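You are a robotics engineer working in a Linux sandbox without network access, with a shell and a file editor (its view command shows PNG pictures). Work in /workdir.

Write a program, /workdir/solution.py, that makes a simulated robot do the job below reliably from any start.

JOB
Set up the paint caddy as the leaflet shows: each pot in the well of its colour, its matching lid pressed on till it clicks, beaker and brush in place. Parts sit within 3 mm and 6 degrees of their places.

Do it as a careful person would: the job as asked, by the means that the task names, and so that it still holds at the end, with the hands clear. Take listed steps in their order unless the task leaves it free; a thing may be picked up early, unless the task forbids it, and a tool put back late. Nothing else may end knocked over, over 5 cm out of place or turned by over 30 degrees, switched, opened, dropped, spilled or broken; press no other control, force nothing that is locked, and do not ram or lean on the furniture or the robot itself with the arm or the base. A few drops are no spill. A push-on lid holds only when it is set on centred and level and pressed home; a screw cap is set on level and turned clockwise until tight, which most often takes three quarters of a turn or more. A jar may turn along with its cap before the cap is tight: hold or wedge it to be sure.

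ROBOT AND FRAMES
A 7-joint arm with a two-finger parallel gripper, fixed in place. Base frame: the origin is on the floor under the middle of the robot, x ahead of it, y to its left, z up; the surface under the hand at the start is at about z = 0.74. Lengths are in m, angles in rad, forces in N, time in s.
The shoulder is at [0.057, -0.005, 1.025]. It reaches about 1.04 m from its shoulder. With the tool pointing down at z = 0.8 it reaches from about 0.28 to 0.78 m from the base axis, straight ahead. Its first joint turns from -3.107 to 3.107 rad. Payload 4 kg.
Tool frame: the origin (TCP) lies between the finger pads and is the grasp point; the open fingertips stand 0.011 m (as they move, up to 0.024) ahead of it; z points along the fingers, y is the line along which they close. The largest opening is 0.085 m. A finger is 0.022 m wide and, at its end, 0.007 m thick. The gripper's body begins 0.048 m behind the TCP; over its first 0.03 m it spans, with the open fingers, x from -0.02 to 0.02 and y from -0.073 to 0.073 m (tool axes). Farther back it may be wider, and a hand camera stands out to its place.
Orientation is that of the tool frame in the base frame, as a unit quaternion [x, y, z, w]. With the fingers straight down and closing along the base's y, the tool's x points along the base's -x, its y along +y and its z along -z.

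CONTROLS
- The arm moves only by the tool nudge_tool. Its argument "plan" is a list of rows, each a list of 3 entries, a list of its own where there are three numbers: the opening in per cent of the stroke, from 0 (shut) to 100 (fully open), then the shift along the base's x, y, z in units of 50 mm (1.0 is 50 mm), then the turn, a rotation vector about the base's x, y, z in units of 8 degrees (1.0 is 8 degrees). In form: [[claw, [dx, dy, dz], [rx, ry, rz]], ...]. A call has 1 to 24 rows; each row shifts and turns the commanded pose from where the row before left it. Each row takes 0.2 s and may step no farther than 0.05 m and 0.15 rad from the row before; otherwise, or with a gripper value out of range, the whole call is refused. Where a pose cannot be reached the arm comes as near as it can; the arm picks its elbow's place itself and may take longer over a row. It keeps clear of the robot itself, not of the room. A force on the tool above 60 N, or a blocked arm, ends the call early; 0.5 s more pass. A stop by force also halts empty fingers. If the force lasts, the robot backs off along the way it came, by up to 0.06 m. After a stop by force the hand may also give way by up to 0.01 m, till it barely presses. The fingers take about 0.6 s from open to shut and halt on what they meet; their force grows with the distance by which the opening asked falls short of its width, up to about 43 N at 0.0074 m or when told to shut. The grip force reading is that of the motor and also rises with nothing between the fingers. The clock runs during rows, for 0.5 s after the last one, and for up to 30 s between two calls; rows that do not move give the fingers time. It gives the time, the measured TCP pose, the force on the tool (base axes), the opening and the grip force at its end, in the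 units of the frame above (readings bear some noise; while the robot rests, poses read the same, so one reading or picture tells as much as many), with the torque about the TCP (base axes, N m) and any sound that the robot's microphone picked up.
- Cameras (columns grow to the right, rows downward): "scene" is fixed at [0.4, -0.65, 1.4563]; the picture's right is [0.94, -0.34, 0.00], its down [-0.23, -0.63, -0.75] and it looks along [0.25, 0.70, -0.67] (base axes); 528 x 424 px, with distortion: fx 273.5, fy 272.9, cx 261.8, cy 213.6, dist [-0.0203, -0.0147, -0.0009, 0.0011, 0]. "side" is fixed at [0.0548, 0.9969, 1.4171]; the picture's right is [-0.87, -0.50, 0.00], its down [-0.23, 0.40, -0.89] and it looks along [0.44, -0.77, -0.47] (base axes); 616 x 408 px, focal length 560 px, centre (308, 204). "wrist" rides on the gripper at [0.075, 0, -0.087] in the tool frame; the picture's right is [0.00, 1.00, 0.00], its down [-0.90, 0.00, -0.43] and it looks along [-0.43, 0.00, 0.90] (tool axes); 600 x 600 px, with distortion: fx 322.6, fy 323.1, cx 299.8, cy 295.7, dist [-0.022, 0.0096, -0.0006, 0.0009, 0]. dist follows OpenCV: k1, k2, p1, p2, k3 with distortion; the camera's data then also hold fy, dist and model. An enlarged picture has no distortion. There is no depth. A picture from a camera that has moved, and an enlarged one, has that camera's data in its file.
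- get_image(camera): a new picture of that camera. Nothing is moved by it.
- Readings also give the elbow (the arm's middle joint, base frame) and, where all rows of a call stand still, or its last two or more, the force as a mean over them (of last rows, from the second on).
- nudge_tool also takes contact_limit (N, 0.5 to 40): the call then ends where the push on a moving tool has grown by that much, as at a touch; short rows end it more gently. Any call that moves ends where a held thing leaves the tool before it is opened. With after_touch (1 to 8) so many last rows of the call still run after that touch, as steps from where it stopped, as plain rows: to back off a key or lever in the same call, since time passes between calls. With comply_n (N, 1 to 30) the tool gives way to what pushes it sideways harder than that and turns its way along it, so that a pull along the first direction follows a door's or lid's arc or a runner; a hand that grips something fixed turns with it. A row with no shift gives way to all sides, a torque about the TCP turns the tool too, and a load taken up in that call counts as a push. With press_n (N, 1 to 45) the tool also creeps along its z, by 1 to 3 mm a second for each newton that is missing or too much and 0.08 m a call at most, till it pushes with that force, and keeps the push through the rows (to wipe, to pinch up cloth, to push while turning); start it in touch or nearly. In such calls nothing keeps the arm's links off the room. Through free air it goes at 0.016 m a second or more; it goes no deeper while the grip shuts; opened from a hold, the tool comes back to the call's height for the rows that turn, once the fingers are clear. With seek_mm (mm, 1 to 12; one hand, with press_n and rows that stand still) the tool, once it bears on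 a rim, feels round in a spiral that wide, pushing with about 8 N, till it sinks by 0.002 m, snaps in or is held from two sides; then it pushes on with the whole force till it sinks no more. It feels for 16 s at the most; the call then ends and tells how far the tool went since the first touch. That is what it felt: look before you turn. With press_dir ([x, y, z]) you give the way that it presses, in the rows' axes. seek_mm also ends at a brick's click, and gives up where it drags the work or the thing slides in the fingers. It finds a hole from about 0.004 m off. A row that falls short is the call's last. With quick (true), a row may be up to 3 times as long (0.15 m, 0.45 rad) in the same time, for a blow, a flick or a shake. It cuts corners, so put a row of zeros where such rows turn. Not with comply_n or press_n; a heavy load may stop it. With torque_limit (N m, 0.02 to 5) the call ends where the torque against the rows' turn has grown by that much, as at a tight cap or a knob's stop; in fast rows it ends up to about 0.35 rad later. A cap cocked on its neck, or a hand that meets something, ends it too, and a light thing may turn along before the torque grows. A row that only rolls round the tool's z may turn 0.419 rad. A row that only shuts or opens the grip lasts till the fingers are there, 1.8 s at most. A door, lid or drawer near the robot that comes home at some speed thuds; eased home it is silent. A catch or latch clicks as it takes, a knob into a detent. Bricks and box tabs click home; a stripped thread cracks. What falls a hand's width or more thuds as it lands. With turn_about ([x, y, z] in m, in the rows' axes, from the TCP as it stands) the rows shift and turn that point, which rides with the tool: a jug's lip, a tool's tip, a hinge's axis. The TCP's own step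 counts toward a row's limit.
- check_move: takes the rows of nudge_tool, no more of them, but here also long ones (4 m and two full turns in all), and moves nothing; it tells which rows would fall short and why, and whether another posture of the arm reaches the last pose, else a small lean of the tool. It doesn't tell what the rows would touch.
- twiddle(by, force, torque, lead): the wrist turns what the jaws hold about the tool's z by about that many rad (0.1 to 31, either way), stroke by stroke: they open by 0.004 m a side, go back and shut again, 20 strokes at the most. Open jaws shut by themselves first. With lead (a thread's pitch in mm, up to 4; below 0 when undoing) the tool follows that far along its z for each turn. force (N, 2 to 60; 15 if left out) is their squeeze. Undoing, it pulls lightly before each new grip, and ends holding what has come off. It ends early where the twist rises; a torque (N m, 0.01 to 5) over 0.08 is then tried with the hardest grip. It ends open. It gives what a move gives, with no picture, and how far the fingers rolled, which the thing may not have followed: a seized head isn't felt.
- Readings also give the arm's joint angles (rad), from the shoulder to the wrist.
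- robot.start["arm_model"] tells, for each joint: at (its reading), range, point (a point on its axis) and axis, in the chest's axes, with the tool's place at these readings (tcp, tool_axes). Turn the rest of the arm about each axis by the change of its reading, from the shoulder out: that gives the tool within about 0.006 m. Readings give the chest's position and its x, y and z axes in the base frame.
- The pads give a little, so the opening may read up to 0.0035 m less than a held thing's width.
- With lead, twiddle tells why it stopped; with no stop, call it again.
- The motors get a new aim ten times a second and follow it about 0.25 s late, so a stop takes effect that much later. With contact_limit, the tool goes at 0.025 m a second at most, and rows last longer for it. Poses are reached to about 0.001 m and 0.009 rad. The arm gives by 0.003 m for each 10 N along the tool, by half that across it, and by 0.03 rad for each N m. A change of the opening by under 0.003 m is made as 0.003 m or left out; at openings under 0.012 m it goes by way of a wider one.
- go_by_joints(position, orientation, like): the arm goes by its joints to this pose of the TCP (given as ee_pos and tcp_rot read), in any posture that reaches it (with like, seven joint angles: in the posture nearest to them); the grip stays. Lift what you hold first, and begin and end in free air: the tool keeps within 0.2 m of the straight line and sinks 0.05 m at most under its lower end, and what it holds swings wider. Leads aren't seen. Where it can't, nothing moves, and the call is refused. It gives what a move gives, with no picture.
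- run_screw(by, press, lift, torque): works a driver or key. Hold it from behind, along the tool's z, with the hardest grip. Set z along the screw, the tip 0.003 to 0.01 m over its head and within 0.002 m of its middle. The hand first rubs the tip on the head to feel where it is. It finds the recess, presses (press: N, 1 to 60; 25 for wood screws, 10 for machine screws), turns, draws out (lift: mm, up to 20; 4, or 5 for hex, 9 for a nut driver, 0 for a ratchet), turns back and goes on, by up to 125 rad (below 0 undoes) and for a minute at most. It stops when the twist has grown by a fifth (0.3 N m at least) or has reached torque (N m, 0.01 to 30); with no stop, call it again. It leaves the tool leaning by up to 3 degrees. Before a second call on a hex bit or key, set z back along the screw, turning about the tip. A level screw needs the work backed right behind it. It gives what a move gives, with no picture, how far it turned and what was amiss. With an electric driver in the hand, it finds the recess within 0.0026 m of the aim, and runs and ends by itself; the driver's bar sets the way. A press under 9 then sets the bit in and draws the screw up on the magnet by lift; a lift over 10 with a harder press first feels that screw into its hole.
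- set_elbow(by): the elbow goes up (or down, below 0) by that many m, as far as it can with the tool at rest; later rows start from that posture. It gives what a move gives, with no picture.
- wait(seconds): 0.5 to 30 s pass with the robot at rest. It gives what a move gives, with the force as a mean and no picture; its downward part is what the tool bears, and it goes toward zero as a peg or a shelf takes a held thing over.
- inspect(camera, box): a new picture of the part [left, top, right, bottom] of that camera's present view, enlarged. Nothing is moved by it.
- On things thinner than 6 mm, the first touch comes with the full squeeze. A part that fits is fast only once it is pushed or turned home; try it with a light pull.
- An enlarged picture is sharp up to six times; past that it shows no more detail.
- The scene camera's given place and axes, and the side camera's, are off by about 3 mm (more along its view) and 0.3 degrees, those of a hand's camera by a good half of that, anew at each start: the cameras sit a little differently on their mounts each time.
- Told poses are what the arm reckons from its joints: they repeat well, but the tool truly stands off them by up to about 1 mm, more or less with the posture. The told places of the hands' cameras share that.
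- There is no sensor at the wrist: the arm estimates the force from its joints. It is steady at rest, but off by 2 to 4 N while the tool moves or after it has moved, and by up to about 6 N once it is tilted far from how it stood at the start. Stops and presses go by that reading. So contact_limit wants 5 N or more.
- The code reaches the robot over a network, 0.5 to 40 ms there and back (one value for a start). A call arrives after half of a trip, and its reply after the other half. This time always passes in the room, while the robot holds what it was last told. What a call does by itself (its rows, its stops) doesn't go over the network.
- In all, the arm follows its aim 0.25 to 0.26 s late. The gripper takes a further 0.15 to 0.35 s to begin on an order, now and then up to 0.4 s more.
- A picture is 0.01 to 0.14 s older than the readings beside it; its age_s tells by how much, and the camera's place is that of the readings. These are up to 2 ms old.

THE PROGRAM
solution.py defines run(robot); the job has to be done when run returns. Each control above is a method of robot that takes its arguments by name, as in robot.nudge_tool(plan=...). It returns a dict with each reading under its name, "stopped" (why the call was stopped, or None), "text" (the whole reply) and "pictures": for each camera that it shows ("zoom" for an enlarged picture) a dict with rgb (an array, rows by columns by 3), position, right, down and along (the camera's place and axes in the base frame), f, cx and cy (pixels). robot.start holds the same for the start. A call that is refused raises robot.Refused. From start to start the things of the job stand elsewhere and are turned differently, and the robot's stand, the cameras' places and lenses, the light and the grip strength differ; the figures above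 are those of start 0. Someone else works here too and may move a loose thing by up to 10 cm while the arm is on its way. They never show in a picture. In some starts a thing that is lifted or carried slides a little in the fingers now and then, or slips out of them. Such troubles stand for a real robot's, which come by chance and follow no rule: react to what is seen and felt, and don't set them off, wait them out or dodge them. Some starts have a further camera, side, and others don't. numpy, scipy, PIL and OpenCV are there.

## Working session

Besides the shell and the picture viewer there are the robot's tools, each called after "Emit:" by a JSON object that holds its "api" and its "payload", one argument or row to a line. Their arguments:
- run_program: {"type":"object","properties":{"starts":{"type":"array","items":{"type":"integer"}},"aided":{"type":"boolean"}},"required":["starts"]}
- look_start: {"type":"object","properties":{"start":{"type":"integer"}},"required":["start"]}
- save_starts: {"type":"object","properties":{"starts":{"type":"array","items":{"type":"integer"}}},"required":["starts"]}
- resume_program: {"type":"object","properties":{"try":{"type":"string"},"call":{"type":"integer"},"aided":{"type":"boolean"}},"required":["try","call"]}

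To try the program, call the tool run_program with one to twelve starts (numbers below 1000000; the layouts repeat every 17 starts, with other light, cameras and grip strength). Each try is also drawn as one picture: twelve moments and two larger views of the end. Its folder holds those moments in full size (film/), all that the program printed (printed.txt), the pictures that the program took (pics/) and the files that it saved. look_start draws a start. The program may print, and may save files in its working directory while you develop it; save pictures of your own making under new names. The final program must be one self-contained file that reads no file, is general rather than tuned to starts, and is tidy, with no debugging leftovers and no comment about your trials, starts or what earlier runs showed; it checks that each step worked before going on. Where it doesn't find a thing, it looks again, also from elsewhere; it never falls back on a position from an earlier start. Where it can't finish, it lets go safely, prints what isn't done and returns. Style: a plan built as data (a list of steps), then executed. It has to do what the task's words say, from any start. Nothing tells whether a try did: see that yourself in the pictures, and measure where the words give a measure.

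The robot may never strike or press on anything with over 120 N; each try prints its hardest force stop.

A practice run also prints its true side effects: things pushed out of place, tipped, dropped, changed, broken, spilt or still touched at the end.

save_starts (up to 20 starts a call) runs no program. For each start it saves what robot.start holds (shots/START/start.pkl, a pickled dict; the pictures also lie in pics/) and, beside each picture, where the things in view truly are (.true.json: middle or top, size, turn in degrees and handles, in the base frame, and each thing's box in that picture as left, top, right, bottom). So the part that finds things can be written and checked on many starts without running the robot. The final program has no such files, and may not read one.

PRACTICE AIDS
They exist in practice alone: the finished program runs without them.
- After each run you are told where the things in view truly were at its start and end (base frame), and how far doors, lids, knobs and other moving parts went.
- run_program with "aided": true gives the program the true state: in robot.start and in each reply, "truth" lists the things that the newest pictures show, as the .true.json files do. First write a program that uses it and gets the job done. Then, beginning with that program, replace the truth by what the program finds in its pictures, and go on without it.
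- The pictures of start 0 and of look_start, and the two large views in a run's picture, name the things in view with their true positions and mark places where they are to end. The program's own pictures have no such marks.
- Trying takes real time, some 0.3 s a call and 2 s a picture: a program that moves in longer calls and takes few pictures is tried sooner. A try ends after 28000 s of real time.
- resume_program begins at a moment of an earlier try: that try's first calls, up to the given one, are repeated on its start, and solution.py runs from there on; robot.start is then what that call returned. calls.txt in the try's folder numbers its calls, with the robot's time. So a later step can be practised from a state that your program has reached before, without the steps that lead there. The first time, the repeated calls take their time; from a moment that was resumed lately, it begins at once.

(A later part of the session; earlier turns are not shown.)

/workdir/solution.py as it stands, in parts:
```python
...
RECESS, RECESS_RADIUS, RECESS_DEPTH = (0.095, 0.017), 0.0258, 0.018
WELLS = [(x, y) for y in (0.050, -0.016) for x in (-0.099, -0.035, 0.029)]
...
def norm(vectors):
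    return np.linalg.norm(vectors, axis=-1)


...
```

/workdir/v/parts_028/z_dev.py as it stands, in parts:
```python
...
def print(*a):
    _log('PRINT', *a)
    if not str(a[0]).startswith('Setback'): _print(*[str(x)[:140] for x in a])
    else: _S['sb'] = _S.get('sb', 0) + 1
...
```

Emit:
{"api": "run_program", "payload": {
  "starts": [2401,2402,2403,2404,2405,2406,2407,2408,2409,2410,2411,2412]
}}

```text
start 2401: the program ran to its end; ended at 415 s after 323 calls; force stops 0; side effects: none; picture: runs/028_start2401/film.png
truly, at the start (base frame, m): paint caddy middle [0.572, 0.156, 0.764], turned -91.0 degrees; turmeric paint pot middle [0.51, 0.391, 0.763], turned -162.0 degrees; paprika paint pot middle [0.761, 0.418, 0.763], turned -31.0 degrees; cinnamon paint pot middle [0.616, 0.355, 0.763], turned 109.0 degrees; spinach paint pot middle [0.456, 0.524, 0.763], turned -172.0 degrees; beetroot paint pot middle [0.308, 0.314, 0.763], turned 17.0 degrees; charcoal paint pot middle [0.683, 0.364, 0.763], turned -26.0 degrees; water beaker middle [0.746, 0.236, 0.771], turned 161.0 degrees; chubby paintbrush middle [0.699, 0.575, 0.747], turned 22.0 degrees; turmeric pot lid middle [0.54, -0.137, 0.747], turned 40.0 degrees; paprika pot lid middle [0.725, 0.074, 0.747], turned -152.0 degrees; cinnamon pot lid middle [0.672, -0.109, 0.747], turned -179.0 degrees; spinach pot lid middle [0.727, -0.25, 0.747], turned 114.0 degrees; beetroot pot lid middle [0.423, 0.005, 0.747], turned 32.0 degrees; charcoal pot lid middle [0.433, -0.075, 0.747], turned 140.0 degrees
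truly, at the end (base frame, m): paint caddy middle [0.572, 0.156, 0.764], turned -91.0 degrees; turmeric paint pot middle [0.625, 0.254, 0.777], turned -179.0 degrees; paprika paint pot middle [0.623, 0.19, 0.777], turned 17.0 degrees; cinnamon paint pot middle [0.621, 0.126, 0.777], turned 120.0 degrees; spinach paint pot middle [0.559, 0.256, 0.777], turned 163.0 degrees; beetroot paint pot middle [0.558, 0.192, 0.777], turned 17.0 degrees; charcoal paint pot middle [0.556, 0.127, 0.777], turned -117.0 degrees; water beaker middle [0.587, 0.061, 0.785], turned 74.0 degrees; chubby paintbrush middle [0.501, 0.158, 0.784], turned -91.0 degrees; turmeric pot lid middle [0.625, 0.254, 0.798], turned 94.0 degrees; paprika pot lid middle [0.623, 0.19, 0.798], turned -112.0 degrees; cinnamon pot lid middle [0.621, 0.126, 0.798], turned -125.0 degrees; spinach pot lid middle [0.559, 0.256, 0.798], turned 177.0 degrees; beetroot pot lid middle [0.558, 0.192, 0.798], turned 82.0 degrees; charcoal pot lid middle [0.556, 0.127, 0.798], turned -165.0 degrees; leaflet middle [0.914, 0.122, 0.873], turned -84.0 degrees
The caddy is set up.

start 2402: the program ran to its end; ended at 436 s after 325 calls; force stops 0; side effects: none; picture: runs/028_start2402/film.png
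truly, at the start (base frame, m): paint caddy middle [0.505, 0.12, 0.764], turned 3.0 degrees; turmeric paint pot middle [0.558, 0.52, 0.763], turned -31.0 degrees; paprika paint pot middle [0.738, 0.236, 0.763], turned 157.0 degrees; cinnamon paint pot middle [0.63, 0.311, 0.763], turned 135.0 degrees; spinach paint pot middle [0.557, 0.341, 0.763], turned 45.0 degrees; beetroot paint pot middle [0.598, 0.409, 0.763], turned 59.0 degrees; charcoal paint pot middle [0.397, 0.26, 0.763], turned -76.0 degrees; water beaker middle [0.659, -0.394, 0.771], turned 107.0 degrees; chubby paintbrush middle [0.471, 0.345, 0.747], turned -102.0 degrees; turmeric pot lid middle [0.448, -0.378, 0.747], turned -73.0 degrees; paprika pot lid middle [0.496, -0.019, 0.747], turned -106.0 degrees; cinnamon pot lid middle [0.675, -0.193, 0.747], turned -57.0 degrees; spinach pot lid middle [0.708, -0.066, 0.747], turned -144.0 degrees; beetroot pot lid middle [0.492, -0.171, 0.747], turned -129.0 degrees; charcoal pot lid middle [0.599, -0.055, 0.747], turned -105.0 degrees
truly, at the end (base frame, m): paint caddy middle [0.505, 0.12, 0.764], turned 3.0 degrees; turmeric paint pot middle [0.403, 0.165, 0.777], turned 53.0 degrees; paprika paint pot middle [0.468, 0.168, 0.777], turned -87.0 degrees; cinnamon paint pot middle [0.532, 0.172, 0.777], turned 123.0 degrees; spinach paint pot middle [0.406, 0.099, 0.777], turned 56.0 degrees; beetroot paint pot middle [0.47, 0.103, 0.777], turned 66.0 degrees; charcoal paint pot middle [0.534, 0.106, 0.777], turned -72.0 degrees; water beaker middle [0.599, 0.142, 0.785], turned 125.0 degrees; chubby paintbrush middle [0.509, 0.048, 0.784], turned 3.0 degrees; turmeric pot lid middle [0.403, 0.165, 0.798], turned -3.0 degrees; paprika pot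 lid middle [0.468, 0.168, 0.798], turned -22.0 degrees; cinnamon pot lid middle [0.532, 0.172, 0.798], turned 9.0 degrees; spinach pot lid middle [0.406, 0.099, 0.798], turned -56.0 degrees; beetroot pot lid middle [0.47, 0.103, 0.798], turned -58.0 degrees; charcoal pot lid middle [0.534, 0.106, 0.798], turned -58.0 degrees; leaflet middle [0.898, 0.158, 0.873], turned -94.0 degrees
The caddy is set up.

start 2403: the program ran to its end; ended at 481 s after 354 calls; force stops 0; side effects: none; picture: runs/028_start2403/film.png
truly, at the start (base frame, m): paint caddy middle [0.47, -0.4, 0.764], turned -135.0 degrees; turmeric paint pot middle [0.561, -0.51, 0.763], turned 47.0 degrees; paprika paint pot middle [0.512, -0.573, 0.763], turned 93.0 degrees; cinnamon paint pot middle [0.661, -0.396, 0.763], turned 97.0 degrees; spinach paint pot middle [0.414, -0.237, 0.763], turned 130.0 degrees; beetroot paint pot middle [0.607, -0.003, 0.763], turned 66.0 degrees; charcoal paint pot middle [0.581, -0.233, 0.763], turned -30.0 degrees; water beaker middle [0.451, -0.646, 0.771], turned -163.0 degrees; chubby paintbrush middle [0.777, -0.15, 0.747], turned 131.0 degrees; turmeric pot lid middle [0.167, -0.374, 0.747], turned -23.0 degrees; paprika pot lid middle [0.301, -0.704, 0.747], turned 115.0 degrees; cinnamon pot lid middle [0.238, -0.479, 0.747], turned -88.0 degrees; spinach pot lid middle [0.147, -0.606, 0.747], turned -95.0 degrees; beetroot pot lid middle [0.3, -0.324, 0.747], turned -170.0 degrees; charcoal pot lid middle [0.2, -0.7, 0.747], turned -23.0 degrees
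truly, at the end (base frame, m): paint caddy middle [0.47, -0.4, 0.764], turned -135.0 degrees; turmeric paint pot middle [0.575, -0.365, 0.777], turned 44.0 degrees; paprika paint pot middle [0.531, -0.411, 0.777], turned 150.0 degrees; cinnamon paint pot middle [0.486, -0.456, 0.777], turned 39.0 degrees; spinach paint pot middle [0.528, -0.319, 0.777], turned 129.0 degrees; beetroot paint pot middle [0.484, -0.364, 0.777], turned 71.0 degrees; charcoal paint pot middle [0.439, -0.409, 0.777], turned -98.0 degrees; water beaker middle [0.415, -0.479, 0.785], turned 143.0 degrees; chubby paintbrush middle [0.419, -0.349, 0.784], turned -135.0 degrees; turmeric pot lid middle [0.575, -0.365, 0.798], turned 45.0 degrees; paprika pot lid middle [0.531, -0.411, 0.798], turned -170.0 degrees; cinnamon pot lid middle [0.486, -0.456, 0.798], turned -110.0 degrees; spinach pot lid middle [0.528, -0.319, 0.798], turned -17.0 degrees; beetroot pot lid middle [0.484, -0.364, 0.798], turned -111.0 degrees; charcoal pot lid middle [0.439, -0.409, 0.798], turned -37.0 degrees; leaflet middle [0.741, -0.609, 0.873], turned -141.0 degrees
Setback: the arm was stopped in row 4: the held thing left the tool; the commanded pose is now the measured one
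Setback: the turmeric pot needs another grip
The caddy is set up.

start 2404: the program ran to its end; ended at 404 s after 312 calls; force stops 0; side effects: none; picture: runs/028_start2404/film.png
truly, at the start (base frame, m): paint caddy middle [0.565, 0.0, 0.764], turned -90.0 degrees; turmeric paint pot middle [0.382, 0.056, 0.763], turned 66.0 degrees; paprika paint pot middle [0.692, 0.067, 0.763], turned 12.0 degrees; cinnamon paint pot middle [0.581, 0.506, 0.763], turned 68.0 degrees; spinach paint pot middle [0.564, 0.204, 0.763], turned -43.0 degrees; beetroot paint pot middle [0.35, 0.19, 0.763], turned 112.0 degrees; charcoal paint pot middle [0.615, 0.285, 0.763], turned 49.0 degrees; water beaker middle [0.378, -0.118, 0.771], turned 125.0 degrees; chubby paintbrush middle [0.419, 0.271, 0.747], turned -95.0 degrees; turmeric pot lid middle [0.642, -0.194, 0.747], turned 12.0 degrees; paprika pot lid middle [0.572, -0.338, 0.747], turned 79.0 degrees; cinnamon pot lid middle [0.713, -0.283, 0.747], turned 96.0 degrees; spinach pot lid middle [0.414, -0.02, 0.747], turned 136.0 degrees; beetroot pot lid middle [0.72, -0.059, 0.747], turned 17.0 degrees; charcoal pot lid middle [0.449, -0.434, 0.747], turned -179.0 degrees
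truly, at the end (base frame, m): paint caddy middle [0.565, 0.0, 0.764], turned -90.0 degrees; turmeric paint pot middle [0.616, 0.099, 0.777], turned 66.0 degrees; paprika paint pot middle [0.616, 0.035, 0.777], turned 55.0 degrees; cinnamon paint pot middle [0.614, -0.029, 0.777], turned 96.0 degrees; spinach paint pot middle [0.55, 0.1, 0.777], turned -54.0 degrees; beetroot paint pot middle [0.55, 0.035, 0.777], turned 38.0 degrees; charcoal paint pot middle [0.549, -0.03, 0.777], turned -26.0 degrees; water beaker middle [0.582, -0.095, 0.785], turned 90.0 degrees; chubby paintbrush middle [0.494, 0.0, 0.784], turned -90.0 degrees; turmeric pot lid middle [0.616, 0.099, 0.798], turned 85.0 degrees; paprika pot lid middle [0.616, 0.035, 0.798], turned 160.0 degrees; cinnamon pot lid middle [0.614, -0.029, 0.798], turned 71.0 degrees; spinach pot lid middle [0.55, 0.1, 0.798], turned -180.0 degrees; beetroot pot lid middle [0.55, 0.035, 0.798], turned 71.0 degrees; charcoal pot lid middle [0.549, -0.03, 0.798], turned -89.0 degrees; leaflet middle [0.904, 0.027, 0.873], turned -86.0 degrees
The caddy is set up.

start 2405: the program ran to its end; ended at 408 s after 305 calls; force stops 0; side effects: none; picture: runs/028_start2405/film.png
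truly, at the start (base frame, m): paint caddy middle [0.567, 0.02, 0.764], turned -94.0 degrees; turmeric paint pot middle [0.428, 0.044, 0.763], turned 7.0 degrees; paprika paint pot middle [0.445, 0.249, 0.763], turned -132.0 degrees; cinnamon paint pot middle [0.711, 0.161, 0.763], turned 131.0 degrees; spinach paint pot middle [0.718, 0.005, 0.763], turned 88.0 degrees; beetroot paint pot middle [0.728, 0.088, 0.763], turned -20.0 degrees; charcoal paint pot middle [0.661, 0.383, 0.763], turned -8.0 degrees; water beaker middle [0.567, -0.325, 0.771], turned -72.0 degrees; chubby paintbrush middle [0.494, 0.399, 0.747], turned -110.0 degrees; turmeric pot lid middle [0.621, -0.18, 0.747], turned -178.0 degrees; paprika pot lid middle [0.717, -0.244, 0.747], turned -69.0 degrees; cinnamon pot lid middle [0.714, -0.335, 0.747], turned -173.0 degrees; spinach pot lid middle [0.334, -0.11, 0.747], turned 133.0 degrees; beetroot pot lid middle [0.545, -0.421, 0.747], turned 155.0 degrees; charcoal pot lid middle [0.713, -0.093, 0.747], turned 125.0 degrees
truly, at the end (base frame, m): paint caddy middle [0.567, 0.02, 0.764], turned -94.0 degrees; turmeric paint pot middle [0.625, 0.116, 0.777], turned 10.0 degrees; paprika paint pot middle [0.62, 0.052, 0.777], turned -129.0 degrees; cinnamon paint pot middle [0.615, -0.012, 0.777], turned 116.0 degrees; spinach paint pot middle [0.559, 0.121, 0.777], turned 102.0 degrees; beetroot paint pot middle [0.553, 0.058, 0.777], turned 71.0 degrees; charcoal paint pot middle [0.549, -0.007, 0.777], turned -101.0 degrees; water beaker middle [0.577, -0.076, 0.785], turned -108.0 degrees; chubby paintbrush middle [0.496, 0.026, 0.784], turned -94.0 degrees; turmeric pot lid middle [0.625, 0.116, 0.798], turned -120.0 degrees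; paprika pot lid middle [0.62, 0.052, 0.798], turned 2.0 degrees; cinnamon pot lid middle [0.615, -0.012, 0.798], turned 153.0 degrees; spinach pot lid middle [0.559, 0.121, 0.798], turned -162.0 degrees; beetroot pot lid middle [0.553, 0.058, 0.798], turned 142.0 degrees; charcoal pot lid middle [0.549, -0.007, 0.798], turned 177.0 degrees; leaflet middle [0.903, -0.011, 0.873], turned -81.0 degrees
The caddy is set up.

start 2406: the program ran to its end; ended at 415 s after 315 calls; force stops 0; side effects: none; picture: runs/028_start2406/film.png
truly, at the start (base frame, m): paint caddy middle [0.565, 0.1, 0.764], turned -90.0 degrees; turmeric paint pot middle [0.571, 0.293, 0.763], turned 54.0 degrees; paprika paint pot middle [0.437, 0.224, 0.763], turned 10.0 degrees; cinnamon paint pot middle [0.666, 0.532, 0.763], turned -64.0 degrees; spinach paint pot middle [0.731, 0.119, 0.763], turned 39.0 degrees; beetroot paint pot middle [0.388, 0.43, 0.763], turned -94.0 degrees; charcoal paint pot middle [0.69, 0.204, 0.763], turned 176.0 degrees; water beaker middle [0.43, -0.081, 0.771], turned -174.0 degrees; chubby paintbrush middle [0.426, 0.324, 0.747], turned 148.0 degrees; turmeric pot lid middle [0.448, -0.203, 0.747], turned -103.0 degrees; paprika pot lid middle [0.621, -0.086, 0.747], turned 70.0 degrees; cinnamon pot lid middle [0.509, -0.324, 0.747], turned -111.0 degrees; spinach pot lid middle [0.714, -0.136, 0.747], turned -178.0 degrees; beetroot pot lid middle [0.359, 0.09, 0.747], turned -147.0 degrees; charcoal pot lid middle [0.51, -0.109, 0.747], turned 67.0 degrees
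truly, at the end (base frame, m): paint caddy middle [0.565, 0.1, 0.764], turned -90.0 degrees; turmeric paint pot middle [0.616, 0.199, 0.777], turned 43.0 degrees; paprika paint pot middle [0.615, 0.134, 0.777], turned 31.0 degrees; cinnamon paint pot middle [0.616, 0.072, 0.777], turned -169.0 degrees; spinach paint pot middle [0.549, 0.199, 0.777], turned 21.0 degrees; beetroot paint pot middle [0.549, 0.136, 0.777], turned -101.0 degrees; charcoal paint pot middle [0.549, 0.072, 0.777], turned -163.0 degrees; water beaker middle [0.582, 0.005, 0.785], turned -161.0 degrees; chubby paintbrush middle [0.493, 0.1, 0.784], turned -90.0 degrees; turmeric pot lid middle [0.616, 0.199, 0.798], turned -27.0 degrees; paprika pot lid middle [0.615, 0.134, 0.798], turned 167.0 degrees; cinnamon pot lid middle [0.616, 0.072, 0.798], turned -23.0 degrees; spinach pot lid middle [0.549, 0.199, 0.798], turned -70.0 degrees; beetroot pot lid middle [0.549, 0.136, 0.798], turned -119.0 degrees; charcoal pot lid middle [0.549, 0.072, 0.798], turned 133.0 degrees; leaflet middle [0.886, 0.059, 0.873], turned -94.0 degrees
The caddy is set up.

start 2407: the program ran to its end; ended at 535 s after 396 calls; force stops 0; side effects: none; picture: runs/028_start2407/film.png
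truly, at the start (base frame, m): paint caddy middle [0.614, 0.019, 0.764], turned -90.0 degrees; turmeric paint pot middle [0.614, 0.366, 0.763], turned -174.0 degrees; paprika paint pot middle [0.769, 0.048, 0.763], turned 90.0 degrees; cinnamon paint pot middle [0.775, 0.132, 0.763], turned 58.0 degrees; spinach paint pot middle [0.537, 0.245, 0.763], turned -163.0 degrees; beetroot paint pot middle [0.638, 0.212, 0.763], turned 6.0 degrees; charcoal paint pot middle [0.73, 0.381, 0.763], turned -50.0 degrees; water beaker middle [0.761, -0.048, 0.771], turned 163.0 degrees; chubby paintbrush middle [0.587, 0.48, 0.747], turned 159.0 degrees; turmeric pot lid middle [0.629, -0.302, 0.747], turned 145.0 degrees; paprika pot lid middle [0.726, -0.398, 0.747], turned 140.0 degrees; cinnamon pot lid middle [0.512, -0.404, 0.747], turned -61.0 degrees; spinach pot lid middle [0.435, 0.036, 0.747], turned 171.0 degrees; beetroot pot lid middle [0.443, -0.159, 0.747], turned 157.0 degrees; charcoal pot lid middle [0.693, -0.228, 0.747], turned -115.0 degrees
truly, at the end (base frame, m): paint caddy middle [0.614, 0.019, 0.764], turned -90.0 degrees; turmeric paint pot middle [0.664, 0.118, 0.777], turned 172.0 degrees; paprika paint pot middle [0.664, 0.054, 0.777], turned 137.0 degrees; cinnamon paint pot middle [0.664, -0.01, 0.777], turned -13.0 degrees; spinach paint pot middle [0.598, 0.118, 0.777], turned -178.0 degrees; beetroot paint pot middle [0.597, 0.054, 0.777], turned 37.0 degrees; charcoal paint pot middle [0.598, -0.01, 0.777], turned -21.0 degrees; water beaker middle [0.631, -0.076, 0.785], turned 110.0 degrees; chubby paintbrush middle [0.542, 0.019, 0.784], turned -90.0 degrees; turmeric pot lid middle [0.664, 0.118, 0.798], turned -149.0 degrees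; paprika pot lid middle [0.664, 0.054, 0.798], turned 139.0 degrees; cinnamon pot lid middle [0.664, -0.01, 0.798], turned 28.0 degrees; spinach pot lid middle [0.598, 0.118, 0.798], turned -152.0 degrees; beetroot pot lid middle [0.597, 0.054, 0.798], turned -130.0 degrees; charcoal pot lid middle [0.598, -0.01, 0.798], turned -144.0 degrees; leaflet middle [0.93, -0.061, 0.873], turned -92.0 degrees
Setback: the arm was stopped in row 2: the held thing left the tool; the commanded pose is now the measured one
Setback: the turmeric pot needs another grip
Setback: the arm was stopped in row 4: the held thing left the tool; the commanded pose is now the measured one
The caddy is set up.

start 2408: the program ran to its end; ended at 480 s after 360 calls; force stops 0; side effects: none; picture: runs/028_start2408/film.png
truly, at the start (base frame, m): paint caddy middle [0.577, 0.009, 0.764], turned -86.0 degrees; turmeric paint pot middle [0.72, 0.052, 0.763], turned 36.0 degrees; paprika paint pot middle [0.482, 0.341, 0.763], turned -56.0 degrees; cinnamon paint pot middle [0.671, 0.212, 0.763], turned -22.0 degrees; spinach paint pot middle [0.492, 0.257, 0.763], turned -70.0 degrees; beetroot paint pot middle [0.464, 0.452, 0.763], turned -139.0 degrees; charcoal paint pot middle [0.403, 0.171, 0.763], turned 102.0 degrees; water beaker middle [0.399, 0.019, 0.771], turned -31.0 degrees; chubby paintbrush middle [0.651, 0.496, 0.747], turned 87.0 degrees; turmeric pot lid middle [0.546, -0.462, 0.747], turned -37.0 degrees; paprika pot lid middle [0.414, -0.319, 0.747], turned 14.0 degrees; cinnamon pot lid middle [0.623, -0.273, 0.747], turned -26.0 degrees; spinach pot lid middle [0.742, -0.155, 0.747], turned 145.0 degrees; beetroot pot lid middle [0.327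, -0.156, 0.747], turned 0.0 degrees; charcoal pot lid middle [0.616, -0.188, 0.747], turned 55.0 degrees
truly, at the end (base frame, m): paint caddy middle [0.577, 0.009, 0.764], turned -86.0 degrees; turmeric paint pot middle [0.619, 0.111, 0.777], turned 46.0 degrees; paprika paint pot middle [0.625, 0.047, 0.777], turned -46.0 degrees; cinnamon paint pot middle [0.63, -0.017, 0.777], turned -88.0 degrees; spinach paint pot middle [0.553, 0.106, 0.777], turned -89.0 degrees; beetroot paint pot middle [0.559, 0.042, 0.777], turned -137.0 degrees; charcoal paint pot middle [0.562, -0.021, 0.777], turned 29.0 degrees; water beaker middle [0.601, -0.085, 0.785], turned -88.0 degrees; chubby paintbrush middle [0.506, 0.003, 0.784], turned -86.0 degrees; turmeric pot lid middle [0.619, 0.111, 0.798], turned 53.0 degrees; paprika pot lid middle [0.625, 0.047, 0.798], turned 105.0 degrees; cinnamon pot lid middle [0.63, -0.017, 0.798], turned 43.0 degrees; spinach pot lid middle [0.553, 0.106, 0.798], turned -117.0 degrees; beetroot pot lid middle [0.559, 0.042, 0.798], turned 79.0 degrees; charcoal pot lid middle [0.562, -0.021, 0.798], turned 28.0 degrees; leaflet middle [0.917, 0.017, 0.873], turned -93.0 degrees
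Setback: the arm was stopped in row 17: the held thing left the tool; the commanded pose is now the measured one
The caddy is set up.

start 2409: the program ran to its end; ended at 451 s after 323 calls; force stops 0; side effects: none; picture: runs/028_start2409/film.png
truly, at the start (base frame, m): paint caddy middle [0.383, -0.07, 0.764], turned 5.0 degrees; turmeric paint pot middle [0.527, 0.08, 0.763], turned 45.0 degrees; paprika paint pot middle [0.785, 0.179, 0.763], turned -48.0 degrees; cinnamon paint pot middle [0.711, 0.339, 0.763], turned 10.0 degrees; spinach paint pot middle [0.676, -0.034, 0.763], turned -23.0 degrees; beetroot paint pot middle [0.39, 0.327, 0.763], turned 66.0 degrees; charcoal paint pot middle [0.337, 0.154, 0.763], turned 105.0 degrees; water beaker middle [0.643, -0.118, 0.771], turned 118.0 degrees; chubby paintbrush middle [0.595, 0.217, 0.747], turned -69.0 degrees; turmeric pot lid middle [0.562, -0.231, 0.747], turned -50.0 degrees; paprika pot lid middle [0.642, -0.362, 0.747], turned 95.0 degrees; cinnamon pot lid middle [0.385, -0.228, 0.747], turned -97.0 degrees; spinach pot lid middle [0.682, -0.436, 0.747], turned 113.0 degrees; beetroot pot lid middle [0.724, -0.169, 0.747], turned -51.0 degrees; charcoal pot lid middle [0.476, -0.405, 0.747], turned -173.0 degrees
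truly, at the end (base frame, m): paint caddy middle [0.383, -0.07, 0.764], turned 5.0 degrees; turmeric paint pot middle [0.281, -0.03, 0.777], turned 29.0 degrees; paprika paint pot middle [0.344, -0.024, 0.777], turned 175.0 degrees; cinnamon paint pot middle [0.408, -0.019, 0.777], turned -140.0 degrees; spinach paint pot middle [0.285, -0.096, 0.777], turned -88.0 degrees; beetroot paint pot middle [0.351, -0.09, 0.777], turned -10.0 degrees; charcoal paint pot middle [0.413, -0.084, 0.777], turned 27.0 degrees; water beaker middle [0.476, -0.045, 0.785], turned 124.0 degrees; chubby paintbrush middle [0.389, -0.143, 0.784], turned 5.0 degrees; turmeric pot lid middle [0.281, -0.03, 0.798], turned -63.0 degrees; paprika pot lid middle [0.344, -0.024, 0.798], turned 93.0 degrees; cinnamon pot lid middle [0.408, -0.019, 0.798], turned -95.0 degrees; spinach pot lid middle [0.285, -0.096, 0.798], turned 21.0 degrees; beetroot pot lid middle [0.351, -0.09, 0.798], turned -83.0 degrees; charcoal pot lid middle [0.413, -0.084, 0.798], turned -82.0 degrees
The caddy is set up.

start 2410: the program ran to its end; ended at 419 s after 312 calls; force stops 0; side effects: none; picture: runs/028_start2410/film.png
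truly, at the start (base frame, m): paint caddy middle [0.565, 0.016, 0.764], turned -90.0 degrees; turmeric paint pot middle [0.62, 0.211, 0.763], turned -7.0 degrees; paprika paint pot middle [0.337, 0.2, 0.763], turned -136.0 degrees; cinnamon paint pot middle [0.503, 0.383, 0.763], turned 142.0 degrees; spinach paint pot middle [0.422, 0.108, 0.763], turned 173.0 degrees; beetroot paint pot middle [0.403, 0.201, 0.763], turned 99.0 degrees; charcoal paint pot middle [0.748, 0.419, 0.763], turned -103.0 degrees; water beaker middle [0.728, 0.118, 0.771], turned 127.0 degrees; chubby paintbrush middle [0.741, 0.269, 0.747], turned 130.0 degrees; turmeric pot lid middle [0.702, -0.328, 0.747], turned -31.0 degrees; paprika pot lid middle [0.525, -0.192, 0.747], turned 169.0 degrees; cinnamon pot lid middle [0.734, -0.156, 0.747], turned -28.0 degrees; spinach pot lid middle [0.584, -0.408, 0.747], turned -21.0 degrees; beetroot pot lid middle [0.635, -0.234, 0.747], turned -136.0 degrees; charcoal pot lid middle [0.705, -0.06, 0.747], turned -160.0 degrees
truly, at the end (base frame, m): paint caddy middle [0.565, 0.016, 0.764], turned -90.0 degrees; turmeric paint pot middle [0.616, 0.116, 0.777], turned -16.0 degrees; paprika paint pot middle [0.616, 0.052, 0.777], turned -121.0 degrees; cinnamon paint pot middle [0.617, -0.013, 0.777], turned 55.0 degrees; spinach paint pot middle [0.55, 0.116, 0.777], turned 170.0 degrees; beetroot paint pot middle [0.55, 0.051, 0.777], turned 120.0 degrees; charcoal paint pot middle [0.549, -0.012, 0.777], turned 165.0 degrees; water beaker middle [0.582, -0.078, 0.785], turned 48.0 degrees; chubby paintbrush middle [0.494, 0.017, 0.784], turned -90.0 degrees; turmeric pot lid middle [0.616, 0.116, 0.798], turned 37.0 degrees;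 paprika pot lid middle [0.616, 0.052, 0.798], turned -118.0 degrees; cinnamon pot lid middle [0.617, -0.013, 0.798], turned 29.0 degrees; spinach pot lid middle [0.55, 0.116, 0.798], turned 59.0 degrees; beetroot pot lid middle [0.55, 0.051, 0.798], turned -62.0 degrees; charcoal pot lid middle [0.549, -0.012, 0.798], turned -111.0 degrees; leaflet middle [0.899, -0.041, 0.873], turned -86.0 degrees
The caddy is set up.

start 2411: the program ran to its end; ended at 475 s after 344 calls; force stops 0; side effects: none; picture: runs/028_start2411/film.png
truly, at the start (base frame, m): paint caddy middle [0.565, -0.05, 0.764], turned -90.0 degrees; turmeric paint pot middle [0.701, 0.029, 0.763], turned -107.0 degrees; paprika paint pot middle [0.694, -0.112, 0.763], turned -91.0 degrees; cinnamon paint pot middle [0.61, 0.157, 0.763], turned 22.0 degrees; spinach paint pot middle [0.618, 0.243, 0.763], turned -147.0 degrees; beetroot paint pot middle [0.724, 0.184, 0.763], turned 176.0 degrees; charcoal paint pot middle [0.678, 0.397, 0.763], turned -118.0 degrees; water beaker middle [0.738, -0.364, 0.771], turned 53.0 degrees; chubby paintbrush middle [0.405, 0.266, 0.747], turned 161.0 degrees; turmeric pot lid middle [0.578, -0.501, 0.747], turned -70.0 degrees; paprika pot lid middle [0.517, -0.433, 0.747], turned -83.0 degrees; cinnamon pot lid middle [0.416, -0.014, 0.747], turned 86.0 degrees; spinach pot lid middle [0.717, -0.177, 0.747], turned -145.0 degrees; beetroot pot lid middle [0.524, -0.348, 0.747], turned -106.0 degrees; charcoal pot lid middle [0.489, -0.251, 0.747], turned 37.0 degrees
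truly, at the end (base frame, m): paint caddy middle [0.565, -0.05, 0.764], turned -90.0 degrees; turmeric paint pot middle [0.616, 0.049, 0.777], turned -104.0 degrees; paprika paint pot middle [0.616, -0.015, 0.777], turned -126.0 degrees; cinnamon paint pot middle [0.616, -0.079, 0.777], turned -47.0 degrees; spinach paint pot middle [0.55, 0.049, 0.777], turned -165.0 degrees; beetroot paint pot middle [0.549, -0.015, 0.777], turned 156.0 degrees; charcoal paint pot middle [0.55, -0.079, 0.777], turned -94.0 degrees; water beaker middle [0.583, -0.146, 0.785], turned 156.0 degrees; chubby paintbrush middle [0.494, -0.05, 0.784], turned -90.0 degrees; turmeric pot lid middle [0.616, 0.049, 0.798], turned 24.0 degrees; paprika pot lid middle [0.616, -0.015, 0.798], turned 1.0 degrees; cinnamon pot lid middle [0.616, -0.079, 0.798], turned 35.0 degrees; spinach pot lid middle [0.55, 0.049, 0.798], turned -79.0 degrees; beetroot pot lid middle [0.549, -0.015, 0.798], turned -114.0 degrees; charcoal pot lid middle [0.55, -0.079, 0.798], turned 14.0 degrees; leaflet middle [0.892, 0.022, 0.873], turned -83.0 degrees
Setback: the arm was stopped in row 4: the held thing left the tool; the commanded pose is now the measured one
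Setback: the charcoal pot needs another grip
The caddy is set up.

start 2412: the program ran to its end; ended at 516 s after 395 calls; force stops 0; side effects: none; picture: runs/028_start2412/film.png
truly, at the start (base frame, m): paint caddy middle [0.482, -0.447, 0.764], turned -33.0 degrees; turmeric paint pot middle [0.532, -0.119, 0.763], turned 6.0 degrees; paprika paint pot middle [0.416, -0.244, 0.763], turned -131.0 degrees; cinnamon paint pot middle [0.682, -0.371, 0.763], turned 10.0 degrees; spinach paint pot middle [0.512, -0.234, 0.763], turned 154.0 degrees; beetroot paint pot middle [0.664, -0.288, 0.763], turned 96.0 degrees; charcoal paint pot middle [0.774, -0.174, 0.763], turned 49.0 degrees; water beaker middle [0.286, -0.653, 0.771], turned -18.0 degrees; chubby paintbrush middle [0.825, -0.338, 0.747], turned 31.0 degrees; turmeric pot lid middle [0.149, -0.481, 0.747], turned 128.0 degrees; paprika pot lid middle [0.314, -0.733, 0.747], turned 58.0 degrees; cinnamon pot lid middle [0.262, -0.501, 0.747], turned -180.0 degrees; spinach pot lid middle [0.312, -0.554, 0.747], turned -58.0 degrees; beetroot pot lid middle [0.136, -0.58, 0.747], turned -145.0 degrees; charcoal pot lid middle [0.41, -0.606, 0.747], turned 39.0 degrees
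truly, at the end (base frame, m): paint caddy middle [0.482, -0.447, 0.764], turned -33.0 degrees; turmeric paint pot middle [0.426, -0.351, 0.777], turned -35.0 degrees; paprika paint pot middle [0.481, -0.387, 0.777], turned -138.0 degrees; cinnamon paint pot middle [0.533, -0.421, 0.777], turned 1.0 degrees; spinach paint pot middle [0.391, -0.408, 0.777], turned 101.0 degrees; beetroot paint pot middle [0.444, -0.441, 0.777], turned 41.0 degrees; charcoal paint pot middle [0.498, -0.477, 0.777], turned 61.0 degrees; water beaker middle [0.571, -0.485, 0.785], turned 10.0 degrees; chubby paintbrush middle [0.443, -0.508, 0.784], turned -33.0 degrees; turmeric pot lid middle [0.426, -0.351, 0.798], turned 127.0 degrees; paprika pot lid middle [0.481, -0.387, 0.798], turned 131.0 degrees; cinnamon pot lid middle [0.533, -0.421, 0.798], turned -177.0 degrees; spinach pot lid middle [0.391, -0.408, 0.798], turned -69.0 degrees; beetroot pot lid middle [0.444, -0.441, 0.798], turned -89.0 degrees; charcoal pot lid middle [0.498, -0.477, 0.798], turned 24.0 degrees; leaflet middle [0.721, -0.686, 0.873], turned -124.0 degrees
Setback: the arm was stopped in row 4: the held thing left the tool; the commanded pose is now the measured one
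Setback: the arm was stopped in row 4: the held thing left the tool; the commanded pose is now the measured one
Setback: the arm was stopped in row 13: the held thing left the tool; the commanded pose is now the measured one
The caddy is set up.
```

```bash
cd /workdir && ls runs/028_start2412 | head -20; cat > meas.py <<'EOF'
import numpy as np
from solution import WELLS, RECESS
# caddy x y yaw | six pots (lids read the same x, y) | beaker | brush x y yaw, from the true end places told after the run
T={
2401:[(.572,.156,-91),(.625,.254),(.623,.19),(.621,.126),(.559,.256),(.558,.192),(.556,.127),(.587,.061),(.501,.158,-91)],
2402:[(.505,.12,3),(.403,.165),(.468,.168),(.532,.172),(.406,.099),(.47,.103),(.534,.106),(.599,.142),(.509,.048,3)],
2403:[(.47,-.4,-135),(.575,-.365),(.531,-.411),(.486,-.456),(.528,-.319),(.484,-.364),(.439,-.409),(.415,-.479),(.419,-.349,-135)],
2404:[(.565,0,-90),(.616,.099),(.616,.035),(.614,-.029),(.55,.1),(.55,.035),(.549,-.03),(.582,-.095),(.494,0,-90)],
2405:[(.567,.02,-94),(.625,.116),(.62,.052),(.615,-.012),(.559,.121),(.553,.058),(.549,-.007),(.577,-.076),(.496,.026,-94)],
2406:[(.565,.1,-90),(.616,.199),(.615,.134),(.616,.072),(.549,.199),(.549,.136),(.549,.072),(.582,.005),(.493,.1,-90)],
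2407:[(.614,.019,-90),(.664,.118),(.664,.054),(.664,-.01),(.598,.118),(.597,.054),(.598,-.01),(.631,-.076),(.542,.019,-90)],
2408:[(.577,.009,-86),(.619,.111),(.625,.047),(.63,-.017),(.553,.106),(.559,.042),(.562,-.021),(.601,-.085),(.506,.003,-86)],
2409:[(.383,-.07,5),(.281,-.03),(.344,-.024),(.408,-.019),(.285,-.096),(.351,-.09),(.413,-.084),(.476,-.045),(.389,-.143,5)],
2410:[(.565,.016,-90),(.616,.116),(.616,.052),(.617,-.013),(.55,.116),(.55,.051),(.549,-.012),(.582,-.078),(.494,.017,-90)],
2411:[(.565,-.05,-90),(.616,.049),(.616,-.015),(.616,-.079),(.55,.049),(.549,-.015),(.55,-.079),(.583,-.146),(.494,-.05,-90)],
2412:[(.482,-.447,-33),(.426,-.351),(.481,-.387),(.533,-.421),(.391,-.408),(.444,-.441),(.498,-.477),(.571,-.485),(.443,-.508,-33)]}
G=np.array(WELLS+[RECESS,(0,-.072)])
for k,(c,*p) in T.items():
    a=np.radians(c[2]); R=np.array([[np.cos(a),-np.sin(a)],[np.sin(a),np.cos(a)]])
    e=1000*np.linalg.norm(G@R.T+c[:2]-np.array([q[:2] for q in p]),axis=1)
    print(k,np.round(e,1),'max %.1f mm'%e.max(),'brush yaw off',p[-1][2]-c[2])
EOF
python3 meas.py; cmp solution.py v/final_028.py && echo unchanged
```

```text
calls.txt
film
film.png
pics
printed.txt
solution.py
2401 [1.3 0.4 0.5 1.5 1.6 0.6 0.4 1.2] max 1.6 mm brush yaw off 0
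2402 [0.6 0.6 0.9 1.  1.2 0.9 0.1 0.3] max 1.2 mm brush yaw off 0
2403 [0.5 1.  1.2 0.8 0.6 0.8 0.2 0.1] max 1.2 mm brush yaw off 0
2404 [1.  1.  1.  1.4 1.  1.  0.  1. ] max 1.4 mm brush yaw off 0
2405 [1.4 0.9 0.4 1.5 2.  0.8 0.3 1.3] max 2.0 mm brush yaw off 0
2406 [1.  1.  1.4 0.  1.  1.  0.  0. ] max 1.4 mm brush yaw off 0
2407 [0. 0. 0. 0. 1. 0. 0. 0.] max 1.0 mm brush yaw off 0
2408 [1.  0.7 1.2 1.3 0.9 1.1 0.6 1.3] max 1.3 mm brush yaw off 0
2409 [1.5 0.8 1.4 1.6 1.8 0.7 0.3 1.3] max 1.8 mm brush yaw off 0
2410 [1.4 1.4 2.  1.4 1.  1.  1.  1.4] max 2.0 mm brush yaw off 0
2411 [1.  1.  1.  1.  0.  1.  1.4 1. ] max 1.4 mm brush yaw off 0
2412 [0.3 1.5 0.6 1.7 0.4 0.9 0.5 0.7] max 1.7 mm brush yaw off 0
unchanged
```

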